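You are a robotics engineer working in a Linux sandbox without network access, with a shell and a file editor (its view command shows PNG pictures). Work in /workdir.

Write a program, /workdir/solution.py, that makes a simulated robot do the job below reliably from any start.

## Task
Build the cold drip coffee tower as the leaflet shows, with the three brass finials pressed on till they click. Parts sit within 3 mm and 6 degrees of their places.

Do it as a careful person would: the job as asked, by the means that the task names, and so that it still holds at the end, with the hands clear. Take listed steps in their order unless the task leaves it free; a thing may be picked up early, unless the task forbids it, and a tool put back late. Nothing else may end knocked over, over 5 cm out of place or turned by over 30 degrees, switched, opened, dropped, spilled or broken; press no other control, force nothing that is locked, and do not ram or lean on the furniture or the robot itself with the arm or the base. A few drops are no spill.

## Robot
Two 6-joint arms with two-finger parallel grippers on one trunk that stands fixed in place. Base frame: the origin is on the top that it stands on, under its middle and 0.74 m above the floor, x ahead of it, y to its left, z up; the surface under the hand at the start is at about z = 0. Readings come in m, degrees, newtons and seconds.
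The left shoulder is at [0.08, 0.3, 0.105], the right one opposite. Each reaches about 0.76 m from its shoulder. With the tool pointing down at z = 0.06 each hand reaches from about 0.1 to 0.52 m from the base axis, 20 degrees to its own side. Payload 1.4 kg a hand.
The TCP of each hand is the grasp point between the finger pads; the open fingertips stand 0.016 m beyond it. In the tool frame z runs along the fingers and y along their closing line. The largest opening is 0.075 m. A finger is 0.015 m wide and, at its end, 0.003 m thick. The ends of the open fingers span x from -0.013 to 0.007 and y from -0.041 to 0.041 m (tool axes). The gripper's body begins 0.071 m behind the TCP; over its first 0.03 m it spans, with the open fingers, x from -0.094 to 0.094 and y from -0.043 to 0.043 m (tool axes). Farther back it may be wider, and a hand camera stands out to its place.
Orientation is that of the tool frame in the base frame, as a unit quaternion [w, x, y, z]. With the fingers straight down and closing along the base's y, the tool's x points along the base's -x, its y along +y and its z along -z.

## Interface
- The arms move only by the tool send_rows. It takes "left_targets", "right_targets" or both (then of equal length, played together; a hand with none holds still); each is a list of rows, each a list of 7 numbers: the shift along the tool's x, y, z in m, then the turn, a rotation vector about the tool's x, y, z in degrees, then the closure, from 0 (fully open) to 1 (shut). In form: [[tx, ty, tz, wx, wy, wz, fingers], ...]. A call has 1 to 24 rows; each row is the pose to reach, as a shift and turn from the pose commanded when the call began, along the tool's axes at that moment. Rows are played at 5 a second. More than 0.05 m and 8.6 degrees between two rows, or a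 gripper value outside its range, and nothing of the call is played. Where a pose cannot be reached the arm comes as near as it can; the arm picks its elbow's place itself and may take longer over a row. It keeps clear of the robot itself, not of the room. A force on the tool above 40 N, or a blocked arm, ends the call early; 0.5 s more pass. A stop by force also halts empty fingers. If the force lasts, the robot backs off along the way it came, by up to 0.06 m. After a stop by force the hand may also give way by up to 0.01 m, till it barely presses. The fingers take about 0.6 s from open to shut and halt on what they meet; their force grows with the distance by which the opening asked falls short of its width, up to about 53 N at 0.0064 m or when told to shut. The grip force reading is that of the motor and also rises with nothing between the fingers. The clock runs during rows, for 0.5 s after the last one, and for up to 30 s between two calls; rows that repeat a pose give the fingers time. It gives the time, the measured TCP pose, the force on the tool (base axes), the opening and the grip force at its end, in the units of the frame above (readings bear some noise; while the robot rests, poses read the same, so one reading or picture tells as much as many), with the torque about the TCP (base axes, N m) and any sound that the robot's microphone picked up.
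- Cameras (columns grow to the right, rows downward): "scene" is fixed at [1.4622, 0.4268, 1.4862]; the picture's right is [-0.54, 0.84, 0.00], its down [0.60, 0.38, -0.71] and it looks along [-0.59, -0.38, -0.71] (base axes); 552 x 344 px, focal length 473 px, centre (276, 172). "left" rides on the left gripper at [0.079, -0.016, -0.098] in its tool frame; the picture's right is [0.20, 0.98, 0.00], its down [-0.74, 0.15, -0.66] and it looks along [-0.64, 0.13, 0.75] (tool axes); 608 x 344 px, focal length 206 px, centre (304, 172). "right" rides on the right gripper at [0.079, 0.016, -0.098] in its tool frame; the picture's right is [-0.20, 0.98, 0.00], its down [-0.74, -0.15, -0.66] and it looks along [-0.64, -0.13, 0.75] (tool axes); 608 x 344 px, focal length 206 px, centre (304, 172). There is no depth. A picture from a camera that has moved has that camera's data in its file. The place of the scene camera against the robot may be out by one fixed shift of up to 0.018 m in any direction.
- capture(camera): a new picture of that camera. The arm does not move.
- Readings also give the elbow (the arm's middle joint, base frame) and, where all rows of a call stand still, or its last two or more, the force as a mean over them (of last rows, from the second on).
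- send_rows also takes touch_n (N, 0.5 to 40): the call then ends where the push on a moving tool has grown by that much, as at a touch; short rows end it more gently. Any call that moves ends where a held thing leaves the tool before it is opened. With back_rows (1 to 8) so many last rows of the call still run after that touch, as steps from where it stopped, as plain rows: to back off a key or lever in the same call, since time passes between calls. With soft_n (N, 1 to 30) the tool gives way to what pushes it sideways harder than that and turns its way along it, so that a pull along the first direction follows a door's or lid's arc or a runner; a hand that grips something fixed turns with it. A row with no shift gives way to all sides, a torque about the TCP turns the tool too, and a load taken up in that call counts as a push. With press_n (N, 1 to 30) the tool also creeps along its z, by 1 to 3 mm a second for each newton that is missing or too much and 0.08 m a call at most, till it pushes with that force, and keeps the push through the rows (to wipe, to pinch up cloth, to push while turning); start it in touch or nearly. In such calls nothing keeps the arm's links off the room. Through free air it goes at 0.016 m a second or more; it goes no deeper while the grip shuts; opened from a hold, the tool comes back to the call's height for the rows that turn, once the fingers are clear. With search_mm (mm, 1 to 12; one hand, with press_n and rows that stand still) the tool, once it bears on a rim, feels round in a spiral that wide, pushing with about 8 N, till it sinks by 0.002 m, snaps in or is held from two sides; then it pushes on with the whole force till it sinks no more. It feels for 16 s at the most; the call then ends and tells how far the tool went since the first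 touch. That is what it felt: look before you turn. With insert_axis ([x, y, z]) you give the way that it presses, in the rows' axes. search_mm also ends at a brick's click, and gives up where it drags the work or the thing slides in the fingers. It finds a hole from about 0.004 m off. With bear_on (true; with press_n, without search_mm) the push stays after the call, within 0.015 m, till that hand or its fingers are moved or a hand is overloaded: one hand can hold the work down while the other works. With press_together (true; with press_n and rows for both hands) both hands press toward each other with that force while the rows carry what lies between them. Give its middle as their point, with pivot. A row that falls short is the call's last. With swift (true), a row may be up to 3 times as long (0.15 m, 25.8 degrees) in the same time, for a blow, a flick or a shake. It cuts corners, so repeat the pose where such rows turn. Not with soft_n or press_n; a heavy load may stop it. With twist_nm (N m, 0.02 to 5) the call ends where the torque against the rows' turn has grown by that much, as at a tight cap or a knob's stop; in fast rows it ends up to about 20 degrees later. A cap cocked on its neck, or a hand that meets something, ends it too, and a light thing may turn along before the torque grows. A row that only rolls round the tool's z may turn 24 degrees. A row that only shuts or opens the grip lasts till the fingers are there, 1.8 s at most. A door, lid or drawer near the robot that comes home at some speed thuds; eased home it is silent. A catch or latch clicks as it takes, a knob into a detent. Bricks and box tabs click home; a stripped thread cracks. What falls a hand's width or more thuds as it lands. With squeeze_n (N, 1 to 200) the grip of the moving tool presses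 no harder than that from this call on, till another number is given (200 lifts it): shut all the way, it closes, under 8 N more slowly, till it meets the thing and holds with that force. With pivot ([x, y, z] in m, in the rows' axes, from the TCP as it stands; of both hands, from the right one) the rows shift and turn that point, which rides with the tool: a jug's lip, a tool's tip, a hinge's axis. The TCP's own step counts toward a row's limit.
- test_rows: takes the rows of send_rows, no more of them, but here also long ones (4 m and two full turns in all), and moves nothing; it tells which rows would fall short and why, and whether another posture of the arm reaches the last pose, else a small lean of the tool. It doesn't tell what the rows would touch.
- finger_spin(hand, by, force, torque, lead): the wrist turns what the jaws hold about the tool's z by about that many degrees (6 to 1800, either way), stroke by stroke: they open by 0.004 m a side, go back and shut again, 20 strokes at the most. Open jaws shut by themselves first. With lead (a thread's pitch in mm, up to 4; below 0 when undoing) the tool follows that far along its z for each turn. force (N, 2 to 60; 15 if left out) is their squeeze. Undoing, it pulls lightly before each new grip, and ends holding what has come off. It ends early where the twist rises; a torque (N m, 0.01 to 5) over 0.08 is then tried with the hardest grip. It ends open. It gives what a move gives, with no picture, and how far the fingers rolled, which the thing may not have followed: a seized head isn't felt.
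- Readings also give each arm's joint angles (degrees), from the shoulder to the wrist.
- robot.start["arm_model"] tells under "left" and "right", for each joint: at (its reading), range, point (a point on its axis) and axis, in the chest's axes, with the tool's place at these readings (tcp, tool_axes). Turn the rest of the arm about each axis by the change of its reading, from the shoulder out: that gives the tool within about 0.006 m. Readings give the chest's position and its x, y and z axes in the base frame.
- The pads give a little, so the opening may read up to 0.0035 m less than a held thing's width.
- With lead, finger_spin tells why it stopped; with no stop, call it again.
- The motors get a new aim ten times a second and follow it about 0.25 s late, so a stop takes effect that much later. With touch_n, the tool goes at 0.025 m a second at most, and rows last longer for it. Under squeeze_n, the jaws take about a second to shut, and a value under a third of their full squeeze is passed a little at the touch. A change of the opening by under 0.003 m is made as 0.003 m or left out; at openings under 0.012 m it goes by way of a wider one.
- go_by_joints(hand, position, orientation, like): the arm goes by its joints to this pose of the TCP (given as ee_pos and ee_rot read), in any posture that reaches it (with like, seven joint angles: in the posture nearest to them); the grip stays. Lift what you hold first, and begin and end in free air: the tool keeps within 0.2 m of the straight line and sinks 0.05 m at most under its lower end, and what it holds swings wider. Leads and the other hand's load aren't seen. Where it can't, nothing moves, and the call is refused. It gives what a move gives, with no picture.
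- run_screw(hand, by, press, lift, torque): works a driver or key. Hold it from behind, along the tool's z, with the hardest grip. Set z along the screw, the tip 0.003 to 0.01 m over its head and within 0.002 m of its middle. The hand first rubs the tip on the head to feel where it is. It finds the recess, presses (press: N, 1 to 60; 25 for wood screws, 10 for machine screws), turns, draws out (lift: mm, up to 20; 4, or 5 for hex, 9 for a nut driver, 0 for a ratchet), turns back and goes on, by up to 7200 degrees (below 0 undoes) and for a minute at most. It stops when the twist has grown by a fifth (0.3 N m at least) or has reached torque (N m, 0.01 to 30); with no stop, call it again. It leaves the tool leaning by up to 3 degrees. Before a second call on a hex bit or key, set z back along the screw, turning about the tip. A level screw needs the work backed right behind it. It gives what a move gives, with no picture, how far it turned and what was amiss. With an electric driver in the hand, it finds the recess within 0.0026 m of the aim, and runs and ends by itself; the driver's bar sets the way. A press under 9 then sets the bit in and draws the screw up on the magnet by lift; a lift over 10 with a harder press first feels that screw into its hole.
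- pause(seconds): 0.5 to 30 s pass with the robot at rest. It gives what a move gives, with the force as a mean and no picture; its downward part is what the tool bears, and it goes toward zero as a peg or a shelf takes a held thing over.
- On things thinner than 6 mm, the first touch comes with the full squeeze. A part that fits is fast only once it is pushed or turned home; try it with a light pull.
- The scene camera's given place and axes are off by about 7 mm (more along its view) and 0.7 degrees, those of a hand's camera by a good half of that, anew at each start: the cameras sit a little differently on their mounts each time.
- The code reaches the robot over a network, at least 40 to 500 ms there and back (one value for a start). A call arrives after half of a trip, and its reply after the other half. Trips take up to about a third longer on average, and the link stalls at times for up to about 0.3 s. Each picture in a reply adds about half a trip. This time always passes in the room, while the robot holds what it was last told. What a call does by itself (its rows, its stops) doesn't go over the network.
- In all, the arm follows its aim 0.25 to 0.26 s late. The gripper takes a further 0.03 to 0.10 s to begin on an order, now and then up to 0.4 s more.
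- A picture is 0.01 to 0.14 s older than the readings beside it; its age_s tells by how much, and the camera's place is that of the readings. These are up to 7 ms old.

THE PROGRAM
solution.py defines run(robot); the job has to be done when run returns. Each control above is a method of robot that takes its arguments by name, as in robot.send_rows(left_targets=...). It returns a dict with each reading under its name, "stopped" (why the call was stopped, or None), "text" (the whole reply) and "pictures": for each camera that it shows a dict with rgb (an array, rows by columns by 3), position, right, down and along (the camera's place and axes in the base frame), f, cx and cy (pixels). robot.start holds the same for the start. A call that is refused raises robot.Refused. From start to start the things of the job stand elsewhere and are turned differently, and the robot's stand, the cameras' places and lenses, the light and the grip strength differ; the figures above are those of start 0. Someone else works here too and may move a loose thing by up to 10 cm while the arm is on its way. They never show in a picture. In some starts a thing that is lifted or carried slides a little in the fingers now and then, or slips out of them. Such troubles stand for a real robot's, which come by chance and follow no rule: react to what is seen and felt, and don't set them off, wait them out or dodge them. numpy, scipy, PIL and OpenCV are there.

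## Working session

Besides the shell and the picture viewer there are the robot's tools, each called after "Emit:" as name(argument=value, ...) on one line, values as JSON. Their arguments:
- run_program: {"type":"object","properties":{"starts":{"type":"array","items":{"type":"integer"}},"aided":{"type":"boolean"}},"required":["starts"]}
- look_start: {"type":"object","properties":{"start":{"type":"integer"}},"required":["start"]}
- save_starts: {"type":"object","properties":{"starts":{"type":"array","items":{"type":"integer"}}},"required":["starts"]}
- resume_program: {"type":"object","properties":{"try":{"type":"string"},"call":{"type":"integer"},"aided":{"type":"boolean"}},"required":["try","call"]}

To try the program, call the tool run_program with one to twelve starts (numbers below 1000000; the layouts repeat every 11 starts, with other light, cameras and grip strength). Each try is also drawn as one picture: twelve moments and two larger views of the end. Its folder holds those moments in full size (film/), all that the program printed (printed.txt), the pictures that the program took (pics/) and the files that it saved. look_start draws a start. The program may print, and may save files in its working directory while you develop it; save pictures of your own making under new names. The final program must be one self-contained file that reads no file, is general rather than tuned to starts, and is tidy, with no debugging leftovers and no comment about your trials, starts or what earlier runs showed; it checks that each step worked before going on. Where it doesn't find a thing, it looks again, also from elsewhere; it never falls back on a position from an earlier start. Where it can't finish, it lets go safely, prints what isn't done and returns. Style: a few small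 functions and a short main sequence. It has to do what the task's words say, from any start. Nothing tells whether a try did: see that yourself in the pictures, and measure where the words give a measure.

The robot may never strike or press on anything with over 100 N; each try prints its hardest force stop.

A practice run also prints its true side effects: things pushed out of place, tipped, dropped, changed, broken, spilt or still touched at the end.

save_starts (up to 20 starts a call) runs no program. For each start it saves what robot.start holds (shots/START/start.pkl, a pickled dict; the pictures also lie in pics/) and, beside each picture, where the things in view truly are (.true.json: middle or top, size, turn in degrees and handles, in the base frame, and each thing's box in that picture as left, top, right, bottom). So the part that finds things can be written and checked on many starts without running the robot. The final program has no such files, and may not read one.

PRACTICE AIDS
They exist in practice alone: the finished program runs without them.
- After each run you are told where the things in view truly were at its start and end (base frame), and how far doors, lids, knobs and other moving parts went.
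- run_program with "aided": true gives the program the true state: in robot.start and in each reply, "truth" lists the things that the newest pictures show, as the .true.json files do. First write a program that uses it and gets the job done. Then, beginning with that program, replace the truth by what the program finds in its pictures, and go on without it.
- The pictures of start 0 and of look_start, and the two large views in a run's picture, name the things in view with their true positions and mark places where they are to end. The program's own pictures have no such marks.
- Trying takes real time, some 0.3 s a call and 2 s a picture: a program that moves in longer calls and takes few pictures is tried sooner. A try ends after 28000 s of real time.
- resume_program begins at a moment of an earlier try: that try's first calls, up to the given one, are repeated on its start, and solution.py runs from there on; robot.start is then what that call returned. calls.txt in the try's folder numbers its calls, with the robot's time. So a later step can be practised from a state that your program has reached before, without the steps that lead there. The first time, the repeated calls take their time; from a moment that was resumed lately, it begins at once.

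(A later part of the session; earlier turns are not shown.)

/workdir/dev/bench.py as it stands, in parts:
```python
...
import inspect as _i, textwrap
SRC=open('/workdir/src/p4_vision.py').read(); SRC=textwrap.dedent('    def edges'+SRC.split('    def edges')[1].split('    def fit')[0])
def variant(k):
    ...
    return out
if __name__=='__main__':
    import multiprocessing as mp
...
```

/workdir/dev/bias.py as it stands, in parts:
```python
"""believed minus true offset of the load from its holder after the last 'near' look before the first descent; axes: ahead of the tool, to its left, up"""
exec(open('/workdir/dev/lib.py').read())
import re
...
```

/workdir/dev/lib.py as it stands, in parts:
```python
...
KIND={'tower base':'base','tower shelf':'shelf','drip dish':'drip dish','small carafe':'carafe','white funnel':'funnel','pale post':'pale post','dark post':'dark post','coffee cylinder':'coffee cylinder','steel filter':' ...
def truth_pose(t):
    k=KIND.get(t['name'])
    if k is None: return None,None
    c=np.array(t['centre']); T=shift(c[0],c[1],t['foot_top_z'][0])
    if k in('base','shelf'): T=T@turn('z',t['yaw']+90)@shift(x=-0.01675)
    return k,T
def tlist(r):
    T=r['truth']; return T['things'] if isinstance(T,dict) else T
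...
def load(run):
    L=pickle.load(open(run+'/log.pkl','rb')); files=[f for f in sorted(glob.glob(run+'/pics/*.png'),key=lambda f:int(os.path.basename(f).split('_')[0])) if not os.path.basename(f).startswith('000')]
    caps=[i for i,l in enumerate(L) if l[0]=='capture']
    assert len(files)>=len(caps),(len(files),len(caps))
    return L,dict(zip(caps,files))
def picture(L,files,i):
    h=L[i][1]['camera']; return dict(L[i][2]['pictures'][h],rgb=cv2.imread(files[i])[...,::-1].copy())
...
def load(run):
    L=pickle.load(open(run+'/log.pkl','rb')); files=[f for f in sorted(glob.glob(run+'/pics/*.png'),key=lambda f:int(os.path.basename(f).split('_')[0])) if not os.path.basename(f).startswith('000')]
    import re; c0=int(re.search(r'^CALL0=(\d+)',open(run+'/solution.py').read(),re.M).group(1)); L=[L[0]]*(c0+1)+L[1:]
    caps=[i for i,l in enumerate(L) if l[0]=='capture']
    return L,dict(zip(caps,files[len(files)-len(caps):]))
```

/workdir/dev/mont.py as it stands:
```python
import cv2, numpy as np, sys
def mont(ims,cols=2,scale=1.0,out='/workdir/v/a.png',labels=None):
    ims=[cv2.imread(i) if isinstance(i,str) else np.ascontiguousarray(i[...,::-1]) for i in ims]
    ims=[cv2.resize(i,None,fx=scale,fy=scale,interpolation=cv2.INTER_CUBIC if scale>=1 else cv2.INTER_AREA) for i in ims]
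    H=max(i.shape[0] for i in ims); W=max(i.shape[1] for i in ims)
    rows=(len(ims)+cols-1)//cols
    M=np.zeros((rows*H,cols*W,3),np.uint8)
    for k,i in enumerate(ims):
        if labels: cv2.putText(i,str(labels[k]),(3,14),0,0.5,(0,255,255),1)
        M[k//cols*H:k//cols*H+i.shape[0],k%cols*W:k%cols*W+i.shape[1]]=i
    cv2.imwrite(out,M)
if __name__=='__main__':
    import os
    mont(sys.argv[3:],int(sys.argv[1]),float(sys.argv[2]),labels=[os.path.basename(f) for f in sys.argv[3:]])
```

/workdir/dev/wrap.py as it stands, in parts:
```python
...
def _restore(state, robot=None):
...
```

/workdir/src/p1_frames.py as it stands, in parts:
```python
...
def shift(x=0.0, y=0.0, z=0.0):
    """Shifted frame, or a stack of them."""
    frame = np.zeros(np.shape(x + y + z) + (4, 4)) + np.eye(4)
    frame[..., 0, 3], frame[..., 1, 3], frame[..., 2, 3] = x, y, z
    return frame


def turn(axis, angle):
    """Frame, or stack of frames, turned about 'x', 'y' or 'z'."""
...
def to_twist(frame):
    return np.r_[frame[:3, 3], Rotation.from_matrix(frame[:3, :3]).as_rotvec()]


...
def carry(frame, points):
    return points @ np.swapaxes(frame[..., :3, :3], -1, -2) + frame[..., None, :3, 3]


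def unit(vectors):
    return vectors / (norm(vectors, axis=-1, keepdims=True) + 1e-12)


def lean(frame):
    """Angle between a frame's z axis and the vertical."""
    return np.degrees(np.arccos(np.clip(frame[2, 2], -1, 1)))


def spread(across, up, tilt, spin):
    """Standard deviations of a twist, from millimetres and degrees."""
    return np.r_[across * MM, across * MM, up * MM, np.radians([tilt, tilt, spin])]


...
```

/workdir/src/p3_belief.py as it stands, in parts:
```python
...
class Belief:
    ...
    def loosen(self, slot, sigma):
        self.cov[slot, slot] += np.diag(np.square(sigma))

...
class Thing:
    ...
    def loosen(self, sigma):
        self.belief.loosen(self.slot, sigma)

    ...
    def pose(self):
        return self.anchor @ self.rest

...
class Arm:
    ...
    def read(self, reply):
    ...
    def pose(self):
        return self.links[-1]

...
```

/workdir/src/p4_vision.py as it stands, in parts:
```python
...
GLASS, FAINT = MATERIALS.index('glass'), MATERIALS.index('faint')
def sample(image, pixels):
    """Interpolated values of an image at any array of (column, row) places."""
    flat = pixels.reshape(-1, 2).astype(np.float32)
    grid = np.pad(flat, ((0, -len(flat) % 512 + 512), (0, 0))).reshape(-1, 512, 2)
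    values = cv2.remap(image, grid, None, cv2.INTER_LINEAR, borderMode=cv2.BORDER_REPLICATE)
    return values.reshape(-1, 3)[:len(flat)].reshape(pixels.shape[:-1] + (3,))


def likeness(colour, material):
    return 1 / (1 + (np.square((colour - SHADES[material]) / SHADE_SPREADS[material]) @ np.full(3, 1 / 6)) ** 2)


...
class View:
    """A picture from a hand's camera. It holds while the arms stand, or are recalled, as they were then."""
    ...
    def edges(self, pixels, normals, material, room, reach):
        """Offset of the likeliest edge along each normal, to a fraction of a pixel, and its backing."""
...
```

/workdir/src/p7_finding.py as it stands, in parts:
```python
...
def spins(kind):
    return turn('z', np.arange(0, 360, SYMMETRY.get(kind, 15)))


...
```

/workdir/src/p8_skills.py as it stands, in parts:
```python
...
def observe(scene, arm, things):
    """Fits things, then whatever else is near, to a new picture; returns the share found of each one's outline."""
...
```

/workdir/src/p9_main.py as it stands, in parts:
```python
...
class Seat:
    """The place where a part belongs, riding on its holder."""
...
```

```bash
cd /workdir; export OMP_NUM_THREADS=1 OPENBLAS_NUM_THREADS=1; python3 - <<'E'
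import pickle
L=pickle.load(open('/workdir/runs/022_start22/log.pkl','rb'))
seen={}
for _,_,r in L[:40]:
    T=r.get('truth') or []; T=T['things'] if isinstance(T,dict) else T
    for t in T: seen.setdefault(t['name'],t)
for t in seen.values(): print({k:v for k,v in t.items() if k not in('box','pixels')})
E
cat dev/shapefit.py | head -60; grep -h "closed" runs/022_start2[235]/say.txt | awk '{print $5}' | tr '\n' ' '
```

```text
{'name': 'tower base', 'centre': [0.26, -0.222, 0.012], 'size': [0.173, 0.157, 0.024], 'yaw': 88.0, 'tilt': 0, 'foot_top_z': [0.0, 0.024]}
{'name': 'drip dish', 'centre': [0.482, -0.194, 0.008], 'size': [0.081, 0.081, 0.016], 'yaw': 124.0, 'tilt': 0, 'foot_top_z': [0.0, 0.016]}
{'name': 'small carafe', 'centre': [0.336, -0.058, 0.044], 'size': [0.07, 0.07, 0.088], 'yaw': 60.0, 'tilt': 0, 'foot_top_z': [0.0, 0.088]}
{'name': 'white funnel', 'centre': [0.221, -0.066, 0.012], 'size': [0.052, 0.052, 0.024], 'yaw': 111.0, 'tilt': 0, 'foot_top_z': [0.0, 0.024]}
{'name': 'pale post', 'centre': [0.345, -0.621, 0.091], 'size': [0.018, 0.018, 0.165], 'yaw': 77.0, 'tilt': 0, 'foot_top_z': [0.008, 0.173]}
{'name': 'dark post', 'centre': [0.334, -0.67, 0.091], 'size': [0.018, 0.018, 0.137], 'yaw': 77.0, 'tilt': 0, 'foot_top_z': [0.022, 0.159]}
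{'name': 'tower shelf', 'centre': [0.448, -0.403, 0.006], 'size': [0.16, 0.144, 0.012], 'yaw': 79.0, 'tilt': 0, 'foot_top_z': [0.0, 0.012]}
{'name': 'coffee cylinder', 'centre': [0.463, -0.049, 0.048], 'size': [0.056, 0.056, 0.095], 'yaw': 75.0, 'tilt': 0, 'foot_top_z': [0.0, 0.095]}
{'name': 'steel filter', 'centre': [0.334, 0.062, 0.031], 'size': [0.049, 0.049, 0.062], 'yaw': 105.0, 'tilt': 0, 'foot_top_z': [0.0, 0.062]}
{'name': 'red spreader', 'centre': [0.189, 0.04, 0.01], 'size': [0.056, 0.056, 0.019], 'yaw': 107.0, 'tilt': 0, 'foot_top_z': [0.0, 0.019]}
{'name': 'water globe', 'centre': [0.433, 0.149, 0.049], 'size': [0.083, 0.083, 0.098], 'yaw': 73.0, 'tilt': 0, 'foot_top_z': [0.0, 0.098]}
{'name': 'globe lid', 'centre': [0.225, 0.161, 0.009], 'size': [0.054, 0.054, 0.017], 'yaw': 119.0, 'tilt': 0, 'foot_top_z': [0.0, 0.017]}
from rect import *
def poly_dist(uv,e):
    h=uv[cv2.convexHull(uv.astype(np.float32),returnPoints=False)[:,0]]
    d=np.roll(h,-1,0)-h; n=unit(np.c_[d[:,1],-d[:,0]]); n*=np.sign(((h-h.mean(0))*n).sum(1))[:,None]
    return ((e[:,None]-h[None])*n[None]).sum(2).max(1)
def shapefit(kind,make,p0,sig,pics,its=4,pick=None,tilt=0.7):
    """make(p)-> [(material,(r,z),...)]"""
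    p0,sig=np.array(p0,float),np.array(sig,float); p=p0.copy(); n=len(p)
    for it in range(its):
        SHAPES[kind]=Shape([lathe(*a) for a in make(p)]); data=[]; ims=[]; shs=[]
        for run,i in pics:
            v=snap(run,i); sc=v.scene; t=pick(sc) if pick else [t for t in sc.things if t.kind==kind][0]; v.fit(v.arm.fingers)
            t.put(t.parent,t.pose,spread(4,4,tilt,0)); s=v.fit(t,need=0.1); shs.append(s)
            if not s or s<0.25: continue
            t.put(t.parent,t.pose,spread(1,1,tilt/2,0)); v.fit(t,need=0.1)
            P,uv,nn,m,room=v.contour(t,2); off,b=v.edges(uv,nn,m,room,3 if it<2 else 1.5); ok=b>0.4; e=(uv+off[:,None]*nn)[ok]
            C=inv(v.arm.camera.pose)@t.pose; f,c=v.lens
            D=np.array([abs(poly_dist(v.project(carry(t.pose,q.corners))[0],uv[ok])) for q in t.shape.pieces]).argmin(0)
            data.append((C,f,c,e,D))
            if it==its-1: ims.append(rectify(v,t,max(t.shape.high-t.shape.low)*0.68,300))
        SM=np.r_[[0.004]*3,np.radians([tilt,tilt])]
        def one(p,d,m):
            C,f,c,e,D=d; out=[]; T=C@from_twist(np.r_[m,0])
            for k,a in enumerate(make(p)):
                if (D==k).any():
                    X=carry(T,np.concatenate([ring(r,z,32) for r,z in a[1:]])*MM); out.append(poly_dist(X[:,:2]/X[:,2:]*f+c,e[D==k]))
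            return np.concatenate(out)
        z=(p-p0)/sig; M=[np.zeros(5) for d in data]
        for gn in range(4):
            H=np.eye(n); g=z.copy(); keep=[]; al=[]
            for d,m in zip(data,M):
                f=lambda x:one(p0+sig*x[:n],d,x[n:]*SM); x=np.r_[z,m]; r=f(x); J=np.stack([(f(x+1e-2*e)-r)/1e-2 for e in np.eye(n+5)],1)
                w=1/(1+(r/0.6)**2)/0.7; A=J.T@(J*w[:,None]); bb=J.T@(w*r); Di=inv(A[n:,n:]+np.eye(5)); b2=bb[n:]+m
                H+=A[:n,:n]-A[:n,n:]@Di@A[n:,:n]; g+=bb[:n]-A[:n,n:]@Di@b2; keep.append((Di,A[n:,:n],b2)); al.append(r)
            dz=-np.linalg.solve(H,g); z+=dz; M=[m-Di@(b2+B@dz) for m,(Di,B,b2) in zip(M,keep)]
        p=p0+sig*z
    print(kind,p.round(1),'±',(sig*np.sqrt(np.diag(inv(H)))).round(1),'res',np.median(abs(np.concatenate(al))).round(2),np.array(shs,float).round(2))
    return ims
0.0192 0.003 0.045 0.0525 0.0165 0.0165 0.0165 0.0351 0.0552 0.0111 0.0567 0.0168 0.0168 0.0162 0.036 0.0201 0.0204 0.0201 0.0204 0.0204 0.0204 0.048 0.0549 0.0189 0.0194 0.0024 0.044 0.0521 0.0163 0.0163 0.0165 0.0352 0.0539 0.0112 0.0568 0.0165 0.0167 0.0167 0.0356 0.0202 0.0205 0.0205 0.0205 0.0202 0.0202 0.0193 0.0022 0.0446 0.0518 0.0164 0.0166 0.0166 0.0351 0.0551 0.0112 0.0556 0.0167 0.0166 0.0164 0.0358 0.0203 0.0202 0.0203 0.0202 0.0203 0.0203 0.049 0.0545 0.0187 
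```

```bash
cd /workdir; export OMP_NUM_THREADS=1 OPENBLAS_NUM_THREADS=1; cat > dev/rep.py <<'E'
"""replays the looks from 'lifted' to the last 'near' with the present code: python3 dev/rep.py runs,.. kinds,.. [patch files]"""
exec(open('/workdir/dev/lib.py').read())
import re
def say(*a): pass
def case(a):
    run,name,c0,tags,patch=a
    if patch: exec(open(patch).read(),globals())
    L,files=load(run); step=[s for s in STEPS if s.name==name][0]
    sc=_restore(pickle.load(open(f'{run}/snap/{c0:03d}_right.pkl','rb'))); R=sc.arms['right']; part=R.load
    holder=[t for t in sc.things if t.built==step.on][0]; seat=Seat(holder,step); at=[c0-1]
    def look(scene,arm):
        while True:
            at[0]+=1; n,kw,r=L[at[0]]
            if n=='capture': assert kw['camera']==arm.hand; return View(scene,arm,picture(L,files,at[0]))
            for e in sc.arms.values(): e.read(r)
    globals()['look']=look
    def advance():
        while L[at[0]+1][0]!='capture':
            at[0]+=1
            for e in sc.arms.values(): e.read(L[at[0]][2])
    observe(sc,R,[part]); shs=[]
    for c,tag in tags:
        advance()
        if tag=='hover': part.loosen(spread(1.5,1.5,1.5,1.5))
        inspect(sc,part,seat,tag)
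    tr=[truth_pose(t) for i in (c-1,c) for t in tlist(L[i][2])]
    def near(t):
        c=[P for k,P in tr if k==t.kind and norm(P[:3,3]-t.pose[:3,3])<0.025]
        return c[0] if c else None
    P,H=near(part),near(holder)
    if P is None or H is None: return None
    if holder.kind in SYMMETRY: H=min(H@spins(holder.kind),key=lambda h:norm(h[:3,:3]-holder.pose[:3,:3]))
    true=(P[:3,3]-(H@seat.offset)[:3,3])*1000
    mid=carry(part.pose,np.array([[0,0,part.shape.middle[2]]]))[0]-[0,0,part.shape.middle[2]] if part.kind!='shelf' else part.pose[:3,3]
    h=np.degrees(np.arctan2(R.pose[1,2],R.pose[0,2]))
    return part.kind,turn('z',-h)[:3,:3]@((mid-seat.pose[:3,3])*1000-true),run[5:],c
if __name__=='__main__':
  import multiprocessing as mp
  for patch in sys.argv[3:] or ['']:
    cases=[]
    for run in sorted(r for a in sys.argv[1].split(',') for r in glob.glob('runs/'+a+'*')):
        if not os.path.exists(run+'/log.pkl') or run.endswith('022_start27'): continue
        for blk in open(run+'/say.txt').read().split('STEP ')[1:]:
            name=blk.split('\n')[0]
            if not any(k in name for k in sys.argv[2].split(',')): continue
            seq=[(int(c),t) for c,t in re.findall(r'\[(\d+) \d+s \d+r\] (lifted|hover2|hover|near|down) ',blk)]; t=[s[1] for s in seq]
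            if 'down' in t and t.count('lifted')==1: cases.append((run,name,seq[0][0],seq[1:t.index('down')],patch if patch!='-' else ''))
    out=collections.defaultdict(list); t0=time.time()
    with mp.Pool(2) as p:
        for r in p.imap(case,cases):
            if r: out[r[0]].append(r[1])
    print('==',patch,round(time.time()-t0),'s')
    for k,v in out.items():
        E=np.array(v); h=norm(E[:,:2],axis=1); print(f'{k:16s}',len(E),'mean',E.mean(0).round(1),'sd',E.std(0).round(1),'level rms %.2f max %.1f'%(np.sqrt((h**2).mean()),h.max()))
E
mkdir -p /tmp/pa; cat > /tmp/pa/base.py <<'E'
import textwrap
def patch_method(name,nxt,a,b):
    S=open('/workdir/src/p4_vision.py').read(); S='    def '+name+S.split('    def '+name)[1]; S=textwrap.dedent(S.split('    def '+nxt)[0] if nxt else S); assert a in S
    ns=globals(); exec(S.replace(a,b),ns); setattr(View,name.rstrip('('),ns[name.rstrip('(')])
E
for v in 1 2 3 4; do cp /tmp/pa/base.py /tmp/pa/v$v.py; done
echo "patch_method('fit(',None,'np.full(len(points), 0.25)','np.full(len(points), 0.7)')" >> /tmp/pa/v1.py
cat >> /tmp/pa/v2.py <<'E'
def inspect(scene, part, seat, tag=''):
    right, left = scene.arms['right'], scene.arms['left']
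    return np.fmax(observe(scene, right, [part, seat.holder])[::-1], observe(scene, left, [right.fingers, part, seat.holder])[:0:-1])
E
cat >> /tmp/pa/v3.py <<'E'
patch_method('edges(','fit',"best = (backing *","best = (backing * (1 - 0.8 * likeness(sample(self.colour, line + 2 * normals), material) * (material != GLASS)) *")
E
cat >> /tmp/pa/v4.py <<'E'
def inspect(scene, part, seat, tag=''):
    right, left = scene.arms['right'], scene.arms['left']
    a=observe(scene, right, [seat.holder, part])
    for t in (part,):
        v=(t.parent.pose@t.pivot)[:3,:3].T@unit(t.pose[:3,3]-right.camera.pose[:3,3])*0.002
        s=slice(t.slot.start,t.slot.start+3); scene.belief.cov[s,s]+=np.outer(v,v)
    return np.fmax(a,observe(scene, left, [seat.holder, part, right.fingers])[:2])
E
python3 dev/rep.py 021,022 carafe,funnel,spreader,cylinder,filter,"post 1" - /tmp/pa/v1.py /tmp/pa/v2.py /tmp/pa/v3.py /tmp/pa/v4.py
```

```text
== - 36 s
carafe           8 mean [ 0.8  0.1 -1. ] sd [0.5 0.4 0.8] level rms 1.07 max 1.9
funnel           8 mean [-0.6 -0.   1.8] sd [1.  0.5 1.1] level rms 1.29 max 2.8
pale post        8 mean [ 1.1  1.2 -2.9] sd [2.  0.8 1.4] level rms 2.73 max 6.4
coffee cylinder  6 mean [0.8 0.1 0.5] sd [0.6 0.6 0.3] level rms 1.19 max 1.6
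filter           6 mean [ 2.4 -0.5  0.5] sd [1.7 0.6 1. ] level rms 3.06 max 6.2
spreader         6 mean [-0.9 -0.1  1.6] sd [1.  0.4 0.4] level rms 1.42 max 2.4
dark post        5 mean [0.8 0.5 0.7] sd [0.8 0.8 0.3] level rms 1.40 max 2.5
== /tmp/pa/v1.py 37 s
carafe           8 mean [ 0.7  0.1 -0.4] sd [0.6 0.4 0.7] level rms 1.00 max 1.8
funnel           8 mean [-0.6  0.1  2. ] sd [1.1 0.5 1.1] level rms 1.30 max 2.5
pale post        8 mean [-0.2  1.3 -2.4] sd [0.7 0.9 0.9] level rms 1.70 max 2.4
coffee cylinder  6 mean [0.8 0.2 0.1] sd [0.7 0.5 0.4] level rms 1.21 max 1.5
filter           6 mean [ 1.9 -0.2  0.4] sd [2.5 0.6 1.3] level rms 3.21 max 7.3
spreader         6 mean [-0.  -0.2  1.3] sd [0.6 0.3 0.5] level rms 0.70 max 1.1
dark post        5 mean [1.  0.5 0.1] sd [0.7 0.7 0.4] level rms 1.50 max 2.7
== /tmp/pa/v2.py 31 s
carafe           8 mean [ 0.8  0.1 -0.9] sd [0.5 0.4 0.8] level rms 1.08 max 1.8
funnel           8 mean [-0.1 -0.1  1.4] sd [0.5 0.3 0.8] level rms 0.64 max 1.3
pale post        8 mean [-0.3  1.6 -1.2] sd [0.9 0.7 0.9] level rms 1.96 max 2.7
coffee cylinder  6 mean [0.9 0.1 0.5] sd [0.6 0.6 0.2] level rms 1.26 max 1.5
filter           6 mean [ 4.7 -0.6 -1. ] sd [2.  0.4 1.5] level rms 5.19 max 7.0
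spreader         6 mean [-1.  -0.1  1.7] sd [1.1 0.4 0.4] level rms 1.56 max 3.0
dark post        5 mean [0.8 0.3 0.4] sd [0.7 0.8 0.5] level rms 1.35 max 2.5
== /tmp/pa/v3.py 35 s
carafe           8 mean [ 0.8  0.1 -0.9] sd [0.5 0.4 0.7] level rms 1.05 max 1.8
funnel           8 mean [-0.5  0.   2. ] sd [1.1 0.5 1.1] level rms 1.31 max 2.8
pale post        8 mean [ 0.2  1.3 -2.8] sd [0.8 0.8 0.8] level rms 1.75 max 2.2
coffee cylinder  6 mean [0.8 0.1 0.5] sd [0.6 0.6 0.3] level rms 1.20 max 1.6
filter           6 mean [ 2.7 -0.3 -0.1] sd [1.9 0.8 1.4] level rms 3.42 max 6.1
spreader         6 mean [-0.7 -0.3  0.4] sd [0.6 0.4 1.4] level rms 1.05 max 1.5
dark post        5 mean [0.8 0.5 0.7] sd [0.8 0.7 0.3] level rms 1.44 max 2.5
== /tmp/pa/v4.py 34 s
carafe           8 mean [ 0.4  0.2 -0.1] sd [0.7 0.4 1.1] level rms 0.92 max 1.3
funnel           8 mean [-0.3 -0.1  1.5] sd [0.8 0.4 1.1] level rms 0.96 max 2.3
pale post        8 mean [ 0.   1.4 -1. ] sd [0.7 0.8 1. ] level rms 1.78 max 2.2
coffee cylinder  6 mean [0.9 0.2 0.6] sd [0.8 0.6 0.4] level rms 1.37 max 2.3
filter           6 mean [ 0.7 -0.3  1.5] sd [0.5 0.6 0.7] level rms 1.11 max 1.5
spreader         6 mean [ 0.2 -0.2  1. ] sd [0.6 0.3 0.8] level rms 0.70 max 1.0
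dark post        5 mean [0.9 0.3 0.7] sd [1.  0.7 0.5] level rms 1.53 max 2.5
```

```bash
cd /workdir; export OMP_NUM_THREADS=1 OPENBLAS_NUM_THREADS=1; cat > /tmp/pa/c.py <<'E'
def inspect(scene, part, seat, tag=''):
    right, left = scene.arms['right'], scene.arms['left']
    a=observe(scene, right, [seat.holder, part][::RO])[::RO]
    for t in (part,):
        v=(t.parent.pose@t.pivot)[:3,:3].T@unit(t.pose[:3,3]-right.camera.pose[:3,3])*0.002
        s=slice(t.slot.start,t.slot.start+3); scene.belief.cov[s,s]+=np.outer(v,v)
    return np.fmax(a,observe(scene, left, [right.fingers, part, seat.holder])[:0:-1])
E
(cat /tmp/pa/c.py; echo RO=1) > /tmp/pa/w1.py; (cat /tmp/pa/c.py; echo RO=-1) > /tmp/pa/w2.py; cat /tmp/pa/v1.py /tmp/pa/w1.py > /tmp/pa/w3.py;  cat /tmp/pa/v3.py /tmp/pa/w1.py > /tmp/pa/w4.py; cat /tmp/pa/v1.py /tmp/pa/v3.py /tmp/pa/w1.py > /tmp/pa/w5.py
python3 dev/rep.py 021,022 carafe,funnel,spreader,cylinder,filter,"post 1","post 3",shelf /tmp/pa/v4.py /tmp/pa/w[1-5].py
```

```text
== /tmp/pa/v4.py 51 s
carafe           8 mean [0.3 0.2 0.1] sd [0.6 0.4 0.9] level rms 0.79 max 1.3
funnel           8 mean [-0.1 -0.1  1.5] sd [0.9 0.5 1. ] level rms 1.05 max 2.8
pale post        16 mean [ 0.3  0.6 -1. ] sd [0.8 1.5 0.7] level rms 1.79 max 2.7
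shelf            10 mean [ 0.4 -0.3 -0.4] sd [0.6 1.2 1.2] level rms 1.41 max 2.3
coffee cylinder  6 mean [0.9 0.2 0.6] sd [0.9 0.6 0.3] level rms 1.39 max 2.3
filter           6 mean [ 0.8 -0.3  1.5] sd [0.5 0.6 0.7] level rms 1.13 max 1.5
spreader         6 mean [ 0.2 -0.3  1.2] sd [0.6 0.3 0.6] level rms 0.72 max 1.0
dark post        10 mean [0.8 0.  0.4] sd [0.8 0.7 0.5] level rms 1.35 max 2.5
== /tmp/pa/w1.py 45 s
carafe           8 mean [ 0.3  0.2 -0. ] sd [0.5 0.4 0.7] level rms 0.79 max 1.3
funnel           8 mean [ 0.2 -0.2  1.1] sd [0.4 0.4 0.8] level rms 0.63 max 1.0
pale post        16 mean [ 0.2  0.6 -1.1] sd [0.8 1.4 0.8] level rms 1.73 max 2.6
shelf            10 mean [ 0.3 -0.3 -0.3] sd [0.6 1.2 1.1] level rms 1.36 max 2.3
coffee cylinder  6 mean [0.9 0.1 0.7] sd [0.6 0.6 0.3] level rms 1.20 max 1.6
filter           6 mean [ 0.9 -0.2  1.9] sd [0.9 0.5 0.8] level rms 1.39 max 2.4
spreader         6 mean [-0.  -0.2  1.4] sd [0.5 0.4 0.7] level rms 0.71 max 1.2
dark post        10 mean [ 1.  -0.2  0.3] sd [0.8 1.2 0.8] level rms 1.73 max 3.8
== /tmp/pa/w2.py 45 s
carafe           8 mean [ 0.4  0.2 -0.1] sd [0.5 0.4 0.7] level rms 0.79 max 1.3
funnel           8 mean [ 0.2 -0.2  1.1] sd [0.4 0.4 0.8] level rms 0.63 max 1.0
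pale post        16 mean [ 0.1  0.7 -0.8] sd [0.9 1.5 0.8] level rms 1.87 max 2.9
shelf            10 mean [ 0.3 -0.2 -0.3] sd [0.5 1.  1.1] level rms 1.21 max 2.3
coffee cylinder  6 mean [ 1.1 -0.   0.5] sd [0.9 0.7 0.4] level rms 1.57 max 2.7
filter           6 mean [ 1.  -0.2  1.9] sd [0.9 0.5 0.7] level rms 1.43 max 2.4
spreader         6 mean [-0.2 -0.3  0.9] sd [0.7 0.5 1.1] level rms 0.91 max 1.4
dark post        10 mean [ 1.  -0.2  0.3] sd [0.9 1.1 0.8] level rms 1.71 max 3.7
== /tmp/pa/w3.py 48 s
carafe           8 mean [0.2 0.1 0.2] sd [0.6 0.4 0.7] level rms 0.75 max 1.2
funnel           8 mean [ 0.3 -0.1  1.2] sd [0.3 0.4 0.9] level rms 0.60 max 1.0
pale post        16 mean [ 0.2  0.5 -1.7] sd [0.8 1.4 0.9] level rms 1.72 max 2.8
shelf            10 mean [ 0.4 -0.3 -0.3] sd [0.5 1.1 1.2] level rms 1.31 max 2.0
coffee cylinder  6 mean [ 1.1  0.1 -0. ] sd [0.9 0.6 0.3] level rms 1.50 max 2.4
filter           6 mean [ 0.9 -0.   1.5] sd [0.7 0.4 0.7] level rms 1.17 max 1.7
spreader         6 mean [ 0.1 -0.3  1.3] sd [0.7 0.3 0.4] level rms 0.85 max 1.4
dark post        10 mean [ 1.2 -0.1 -0.2] sd [0.5 1.  0.6] level rms 1.66 max 2.9
== /tmp/pa/w4.py 50 s
carafe           8 mean [0.3 0.2 0.1] sd [0.6 0.4 0.7] level rms 0.82 max 1.3
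funnel           8 mean [ 0.3 -0.1  1.2] sd [0.5 0.4 0.8] level rms 0.71 max 1.1
pale post        16 mean [ 0.3  0.6 -1.5] sd [0.7 1.4 1.1] level rms 1.74 max 2.6
shelf            10 mean [ 0.2 -0.2 -0.3] sd [0.6 1.  1.1] level rms 1.17 max 2.3
coffee cylinder  6 mean [0.8 0.1 0.8] sd [0.6 0.6 0.3] level rms 1.20 max 1.6
filter           6 mean [ 1.1 -0.1  1.6] sd [1.  0.6 0.6] level rms 1.66 max 2.6
spreader         6 mean [-0.5 -0.1  0.8] sd [1.3 0.5 1.3] level rms 1.44 max 3.1
dark post        10 mean [ 0.9 -0.2  0.3] sd [0.8 1.2 0.9] level rms 1.75 max 3.9
== /tmp/pa/w5.py 48 s
carafe           8 mean [0.1 0.1 0.4] sd [0.7 0.4 0.8] level rms 0.81 max 1.3
funnel           8 mean [ 0.2 -0.   1.4] sd [0.4 0.4 0.9] level rms 0.59 max 1.0
pale post        16 mean [ 0.2  0.5 -1.7] sd [0.9 1.2 0.9] level rms 1.65 max 2.3
shelf            10 mean [ 0.3 -0.2 -0.2] sd [0.5 0.9 1.1] level rms 1.07 max 1.7
coffee cylinder  6 mean [1.2 0.1 0. ] sd [0.9 0.5 0.4] level rms 1.58 max 2.4
filter           6 mean [ 0.7 -0.1  1.6] sd [0.7 0.4 0.7] level rms 1.04 max 1.7
spreader         6 mean [-0.3 -0.2  0.7] sd [0.6 0.3 0.7] level rms 0.75 max 1.1
dark post        10 mean [ 1.2 -0.2 -0.2] sd [0.5 1.2 0.6] level rms 1.75 max 3.1
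```

```bash
cd /workdir; export OMP_NUM_THREADS=1 OPENBLAS_NUM_THREADS=1; cat > dev/slide.py <<'E'
"""true change of the load's place in the hand between 'lifted' and later looks"""
exec(open('/workdir/dev/lib.py').read())
import re
for run in sorted(r for a in sys.argv[1:] for r in glob.glob('runs/'+a+'*')):
    if not os.path.exists(run+'/log.pkl'): continue
    L,files=load(run); out=[]; n=0
    for blk in open(run+'/say.txt').read().split('STEP ')[1:]:
        name=blk.split('\n')[0]; seq=[(int(c),t) for c,t in re.findall(r'\[(\d+) \d+s \d+r\] (lifted|hover|near) ',blk)][:3]; rel=[]
        for c,tag in seq:
            c-=tag!='lifted'
            try: sc=_restore(pickle.load(open(f'{run}/snap/{c:03d}_right.pkl','rb')))
            except OSError: continue
            R=sc.arms['right']; part=R.load
            ts=[t for t in tlist(L[c][2]) if KIND.get(t['name'])==part.kind and norm(np.array(t['centre'])-carry(part.pose,part.shape.middle[None])[0])<0.04]
            if ts: rel.append((carry(inv(R.pose),np.array([ts[0]['centre']]))[0]*1000,ts[0]['tilt'],lean(part.pose),R.opening))
        if len(rel)>1:
            n+=1; d=rel[-1][0]-rel[0][0]
            if (norm(d)>4.5 and part.kind!='shelf') or abs(rel[-1][1]-rel[-1][2])>3.5 or abs(rel[1][1]-rel[1][2])>3.5: out.append(f'{name} {d.round(0)} tilt {[(r[1],round(r[2])) for r in rel]}')
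    print(run[5:],n,*out,sep=' | ')
E
python3 dev/slide.py 021 022; grep -h -B3 -A1 STOPPED runs/023_start29/say.txt runs/022_start29/say.txt | cut -c1-200
```

```text
021_start11 | 13 | carafe [-3.  0. -3.] tilt [(1, 1), (1, 2), (0, 1)] | funnel [-4.  2. -0.] tilt [(0, 0), (1, 1), (1, 1)] | pale post 1 [ 4. -6. -2.] tilt [(0, 1), (1, 0), (0, 0)] | pale post 2 [ 5. -3. -1.] tilt [(0, 1), (3, 0), (2, 0)] | pale post 3 [ 11. -13.  -6.] tilt [(0, 2), (0, 0), (1, 0)] | spreader [-8. -2. -1.] tilt [(1, 0), (2, 0), (3, 1)] | dark post 1 [ 3. -4. -3.] tilt [(1, 1), (2, 0), (1, 0)] | dark post 2 [ 3. -7. -3.] tilt [(0, 1), (1, 0), (1, 0)] | dark post 3 [  5. -11.  -6.] tilt [(1, 2), (1, 0), (1, 0)]
021_start13 | 14 | pale post 2 [-5. -2.  2.] tilt [(0, 0), (1, 0), (1, 0)] | filter [-4.  3.  1.] tilt [(1, 1), (1, 0), (1, 0)] | spreader [-6.  5.  2.] tilt [(0, 0), (2, 0), (2, 1)] | dark post 1 [-7. -3.  5.] tilt [(0, 1), (1, 0), (0, 0)] | dark post 2 [-6. -2.  6.] tilt [(0, 0), (0, 0), (0, 1)] | dark post 3 [-6. -2.  9.] tilt [(1, 1), (1, 0), (0, 0)]
021_start18 | 0
022_start22 | 15 | funnel [-1.  6. -0.] tilt [(1, 0), (2, 0), (1, 0)] | pale post 1 [-4. -5.  1.] tilt [(0, 1), (2, 0), (2, 0)] | pale post 3 [ -7. -18.   3.] tilt [(1, 0), (2, 0), (1, 0)] | coffee cylinder [-1. -7. -2.] tilt [(2, 1), (1, 1), (0, 1)] | spreader [-2.  8.  1.] tilt [(0, 1), (3, 0), (3, 1)] | dark post 1 [-1. -5.  3.] tilt [(0, 0), (1, 0), (1, 0)] | dark post 2 [-7. -4.  2.] tilt [(1, 1), (1, 0), (0, 0)] | dark post 3 [ -9. -17.   6.] tilt [(1, 0), (1, 0), (1, 1)]
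022_start23 | 14 | drip dish [-12.   2.   1.] tilt [(1, 1), (1, 0), (0, 0)] | carafe [ 3. -2. -3.] tilt [(1, 0), (2, 1), (1, 0)] | pale post 1 [ 4.  1. -2.] tilt [(0, 2), (1, 1), (2, 0)] | pale post 2 [-0. 16.  1.] tilt [(1, 1), (2, 0), (1, 0)] | spreader [ 3.  2. -6.] tilt [(0, 1), (2, 0), (3, 0)] | dark post 1 [-4. 13.  4.] tilt [(0, 0), (1, 0), (1, 0)] | dark post 2 [-3. 17.  2.] tilt [(1, 1), (2, 1), (0, 0)] | dark post 3 [-6. 15.  8.] tilt [(0, 0), (1, 0), (1, 0)]
022_start25 | 15 | drip dish [-2. 11. -0.] tilt [(1, 1), (1, 0), (1, 0)] | carafe [ 7. -8. -3.] tilt [(1, 1), (4, 2), (1, 1)] | funnel [ 6. -8. -3.] tilt [(0, 0), (1, 1), (1, 1)] | pale post 1 [-4.  9.  2.] tilt [(0, 0), (1, 0), (1, 0)] | pale post 2 [-10.  27.   4.] tilt [(0, 1), (1, 0), (0, 0)] | pale post 3 [ 5. 14.  0.] tilt [(0, 0), (1, 0), (0, 0)] | coffee cylinder [ 6. -5. -6.] tilt [(1, 1), (1, 1), (0, 0)] | filter [ 3. -5. -4.] tilt [(1, 1), (0, 1), (1, 1)] | spreader [ 21.   8. -16.] tilt [(0, 1), (2, 0), (2, 0)] | dark post 1 [ 25.   2. -47.] tilt [(0, 1), (1, 0), (1, 0)] | dark post 2 [ 23. -13. -39.] tilt [(0, 1), (0, 0), (0, 0)] | dark post 3 [ 1. 16.  1.] tilt [(1, 1), (1, 0), (0, 0)] | globe [ 5. -5. -9.] tilt [(3, 3), (2, 2), (2, 1)]
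022_start26 | 0
022_start27 | 3 | drip dish [  5. -15.  -3.] tilt [(1, 1), (1, 0), (0, 0)] | carafe [ 10. -13.  -5.] tilt [(1, 0), (3, 2), (2, 1)] | funnel [33.  1. -6.] tilt [(0, 0), (25, 25), (3, 3)]
022_start28 | 6
022_start29 | 6 | drip dish [3. 9. 1.] tilt [(1, 1), (2, 0), (0, 0)] | funnel [0. 7. 0.] tilt [(0, 1), (2, 1), (1, 1)] | pale post 1 [ 3.  3. -4.] tilt [(0, 1), (2, 1), (3, 0)] | pale post 2 [-25.   8.  10.] tilt [(0, 0), (2, 0), (1, 0)] | pale post 3 [-13. -13.   5.] tilt [(0, 1), (1, 0), (1, 0)]
022_start30 | 10 | carafe [ 7. -1. -2.] tilt [(1, 1), (2, 2), (3, 1)] | pale post 2 [-9.  7.  3.] tilt [(0, 0), (0, 0), (2, 0)] | pale post 3 [-3.  8.  3.] tilt [(0, 0), (0, 0), (0, 0)] | coffee cylinder [ 6. -2. -2.] tilt [(1, 1), (0, 1), (0, 0)] | filter [ 3. -3. -5.] tilt [(1, 1), (1, 1), (0, 0)] | spreader [ 10.  12. -12.] tilt [(0, 0), (2, 0), (2, 0)]
[243 342s 300r] pick 0.65 [-0.2  2.3  8.9  6.6  1.3 -5.3]
[246 345s 301r] closed 0.0351 [-0.7 -0.7  0.2 -1.7  5.1 -5.1]
[248 347s 303r] lifted 0.0351 [0.63] [ 1.4 -1.2 -1.3  1.9 -8.5  0.5]
[249 349s 304r] STOPPED stopped in row 4 (right hand): the held thing left the tool; the commanded pose is now the measured one
[249 349s 304r] Traceback (most recent call last):grep: runs/023_start29/say.txt: No such file or directory
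```

```bash
cd /workdir; export OMP_NUM_THREADS=1 OPENBLAS_NUM_THREADS=1; cat > dev/slide.py <<'E'
"""believed change of the load's place in the hand between 'lifted' and the first descent, and the load's shares"""
exec(open('/workdir/dev/lib.py').read())
import re
for run in sorted(r for a in sys.argv[1:] for r in glob.glob('runs/'+a+'*')):
    if not os.path.exists(run+'/say.txt'): continue
    out=[]; n=0
    for blk in open(run+'/say.txt').read().split('STEP ')[1:]:
        name=blk.split('\n')[0]; seq=[(int(c),t) for c,t in re.findall(r'\[(\d+) \d+s \d+r\] (hover|down) ',blk)]
        d=[c for c,t in seq if t=='down']
        if not d: continue
        try: rel=[(lambda R:inv(R.pose@shift(z=PAD))@R.load.pose)(_restore(pickle.load(open(f'{run}/snap/{c-1:03d}_right.pkl','rb'))).arms['right']) for c in (seq[0][0],d[0])]
        except OSError: continue
        t=to_twist(rel[1]@inv(rel[0])); n+=1
        if norm(t[:3])>0.003 or norm(t[3:])>0.06: out.append(f'{name} {(t[:3]*1000).round(0)} {np.degrees(t[3:]).round(0)}')
    print(run[5:],n,*out,sep=' | ')
E
python3 dev/slide.py 021 022; python3 - <<'E'
import pickle,glob,re
for f in sorted(glob.glob('/workdir/runs/02[0-3]*/log.pkl')):
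    L=pickle.load(open(f,'rb'))
    for i,(n,kw,r) in enumerate(L):
        if r.get('stopped') and 'left the tool' in r['stopped']: print(f,i,r['time_s'],r['stopped'][:60],r.get('heard'),r['right_ee_pos'],len(kw['right_targets']), [l[2].get('right_ee_pos') for l in L[i-3:i]])
E
```

```text
021_start11 | 13 | pale post 2 [-3. -1.  3.] [ 1.  1. -0.] | filter [-2. -1.  3.] [0. 0. 0.]
021_start12 | 0
021_start13 | 16
021_start14 | 0
021_start15 | 0
021_start16 | 0
021_start17 | 0
021_start18 | 0
021_start20 | 0
021_start21 | 0
022_start22 | 20 | coffee cylinder [ 2.  0. -3.] [ 2. -1.  1.]
022_start23 | 17 | funnel [-2. -0.  3.] [-0. -2. -1.] | pale post 1 [ 3.  1. -3.] [ 0. -1.  0.]
022_start25 | 20 | lid [-2. -0.  3.] [-1. -0. -1.] | needle [-2. -0.  3.] [1. 2. 0.]
022_start26 | 0
022_start27 | 3
022_start28 | 6
022_start29 | 6 | funnel [-1. -1.  3.] [ 0.  1. -0.] | pale post 3 [ 2. -2. -1.] [-1.  0.  1.]
022_start30 | 10 | funnel [-1. -1.  3.] [ 1.  1. -1.] | pale post 1 [ 3.  1. -3.] [-0. -0. -1.] | lower shelf [ 2.  1. -2.] [-1.  0. -1.] | coffee cylinder [ 3. -0. -0.] [ 1. -0.  2.]
/workdir/runs/021_start13/log.pkl 641 975.1 stopped in row 10 (right hand): the held thing left the tool thud [0.2241, -0.6654, 0.266] 24 [[0.1607, -0.7373, 0.0489], [0.1609, -0.7363, 0.0646], None]
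/workdir/runs/022_start28/log.pkl 232 330.2 stopped in row 6 (right hand): the held thing left the tool; None [0.2964, -0.4776, 0.1186] 24 [[0.2328, -0.4701, 0.0216], [0.2313, -0.4688, 0.0371], None]
/workdir/runs/022_start29/log.pkl 249 348.9 stopped in row 4 (right hand): the held thing left the tool; None [0.2704, -0.4803, 0.0969] 24 [[0.2242, -0.4678, 0.0216], [0.2216, -0.465, 0.037], None]
```

```bash
cd /workdir; python3 - <<'E'
import re,glob,collections,numpy as np
S=collections.defaultdict(list)
for f in sorted(glob.glob('runs/02[12]*/say.txt')):
    for blk in open(f).read().split('STEP ')[1:]:
        name=blk.split('\n')[0].rstrip(' 123')
        m=re.findall(r'\] after \[([^\]]*)\] \[([^\]]*)\] ([\d.]+)',blk); h=re.findall(r'\] hover \[([^\]]*)\]',blk); p=re.findall(r'\] pick ([\d.]+)',blk)
        if m:
            sh=np.array(m[0][0].split(),float); hs=np.array(h[0].split(),float); ft=np.array(m[0][1].split(),float)
            S[name].append([np.fmax(sh[1],sh[3]),np.fmax(hs[0],hs[2]),np.fmax(hs[1],hs[3]),min(map(float,p[-2:])),np.hypot(*ft[:2]),ft[2],float(m[0][2])])
print('kind n | min: after part, hover holder, hover part, pick | max level | z min mean max | lean max')
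for k,v in S.items():
    a=np.array(v); print(f'{k:16s}',len(a),a[:,:4].min(0).round(2),a[:,4].max().round(1),a[:,5].min(),a[:,5].mean().round(1),a[:,5].max(),a[:,6].max())
E
grep -A24 "STEP finial 1" runs/022_start22/say.txt | cut -c1-170 | tail -17
```

```text
kind n | min: after part, hover holder, hover part, pick | max level | z min mean max | lean max
drip dish        9 [0.79 0.64 0.7  0.73] 1.8 -0.5 -0.0 0.6 1.5
carafe           9 [0.78 0.66 0.69 0.56] 1.4 -3.2 -2.4 -1.0 0.9
funnel           9 [0.42 0.6  0.75 0.62] 1.9 -0.5 0.8 2.4 1.4
pale post        24 [0.75 0.72 0.55 0.45] 1.4 -4.6 -2.3 -0.8 0.8
lower shelf      6 [0.75 0.62 0.66 0.58] 1.4 -3.1 -2.6 -2.1 0.7
coffee cylinder  6 [0.68 0.68 0.7  0.67] 1.4 -0.8 -0.2 0.6 0.9
filter           6 [0.89 0.8  0.92 0.82] 2.1 -1.9 -0.9 0.1 1.0
spreader         5 [0.79 0.64 0.76 0.83] 0.7 -1.3 -0.5 0.2 2.5
dark post        15 [0.9  0.64 0.7  0.53] 2.3 -2.1 -0.3 0.5 0.6
upper shelf      4 [0.85 0.93 0.83 0.56] 1.6 -1.4 -0.8 0.3 1.1
finial           11 [0.79 0.83 0.55 0.48] 1.6 0.3 1.7 2.3 0.8
globe            2 [0.59 0.63 0.66 0.62] 1.0 -0.0 0.2 0.5 1.3
lid              2 [0.87 0.66 0.76 0.67] 1.2 -0.1 0.2 0.5 0.6
needle           2 [0.78 0.8  0.88 0.64] 1.5 -0.6 -0.4 -0.1 0.2
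[518 740s 608r] near [0.94 0.67 0.75 0.75] [-0.9 -0.2 13.4] 0.4 sd [0.3 0.2 0.1] lag [-1.  -0.2 -0.  -0.8 -1.2 -0.5]
[521 742s 613r] down [0.93 0.62 0.75 0.8 ] [ 0.7 -0.2  1.8] 0.4 sd [0.3 0.2 0.2] lag [-0.6 -0.   0.3 -0.6 -0.8 -0.3]
[525 746s 617r] after [0.75 0.86 0.76 0.94] [ 0.7 -0.6  1.9] 0.6 sd [0.2 0.2 0.2] lag [-0.6  0.7 -1.   0.7 -0.5 -0.3]
[525 746s 617r] pressing [50.     24.2569  0.9984]
[528 750s 619r] pick 1.0 [-0.6 -0.9 40.9  5.9  6.9 -2.5]
[530 752s 621r] pick 0.94 [-0.1 -1.6 16.6  2.3 -7.3 -5.2]
[532 754s 623r] closed 0.0204 [ 0.6  0.6  0.5 -2.   2.9  0.9]
[533 756s 626r] press 5 [0.7, -0.1, 2.5] [ 282.6 -295.2  306.1] [  1.1 -30.5  93.1  70.4  86.3  -2.8] [ 0.   0.9  0.9  4.3  0.4 -0. ]
[534 757s 628r] press 10 [1.1, 0.5, 9.6] [ 281.7 -295.1  303.2] [  1.1 -30.   94.7  75.3  86.3  -2.8] [-0.3  1.6  1.9  9.2 -0.  -0.1]
[535 758s 630r] press 14 [1.0, -0.5, 13.1] [ 279.3 -294.4  300.8] [  1.4 -29.6  96.2  78.9  86.8  -2.7] [-0.4  2.2  3.1 12.3  0.2 -0.2]
[536 760s 632r] TEXT heard: snap
[536 760s 632r] press 17 [0.5, -2.0, 14.9] [ 278.8 -293.7  298.7] [  1.8 -29.4  97.3  82.2  87.1  -2.5] [-0.5  2.4  3.9 15.5 -0.  -0.4]
[541 768s 641r] clicked True
[541 768s 641r] STEP finial 2
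[543 775s 645r] choose finial [55.      0.7959  0.919 ] [ 0.2631 -0.7138  0.0215]
[547 783s 648r] pick 0.96 [-16.9  -3.5  38.8  -5.2  90.6  -0.8]
[549 785s 650r] pick 1.0 [  5.1  -0.3  15.8   2.2 -19.    2.3]
```

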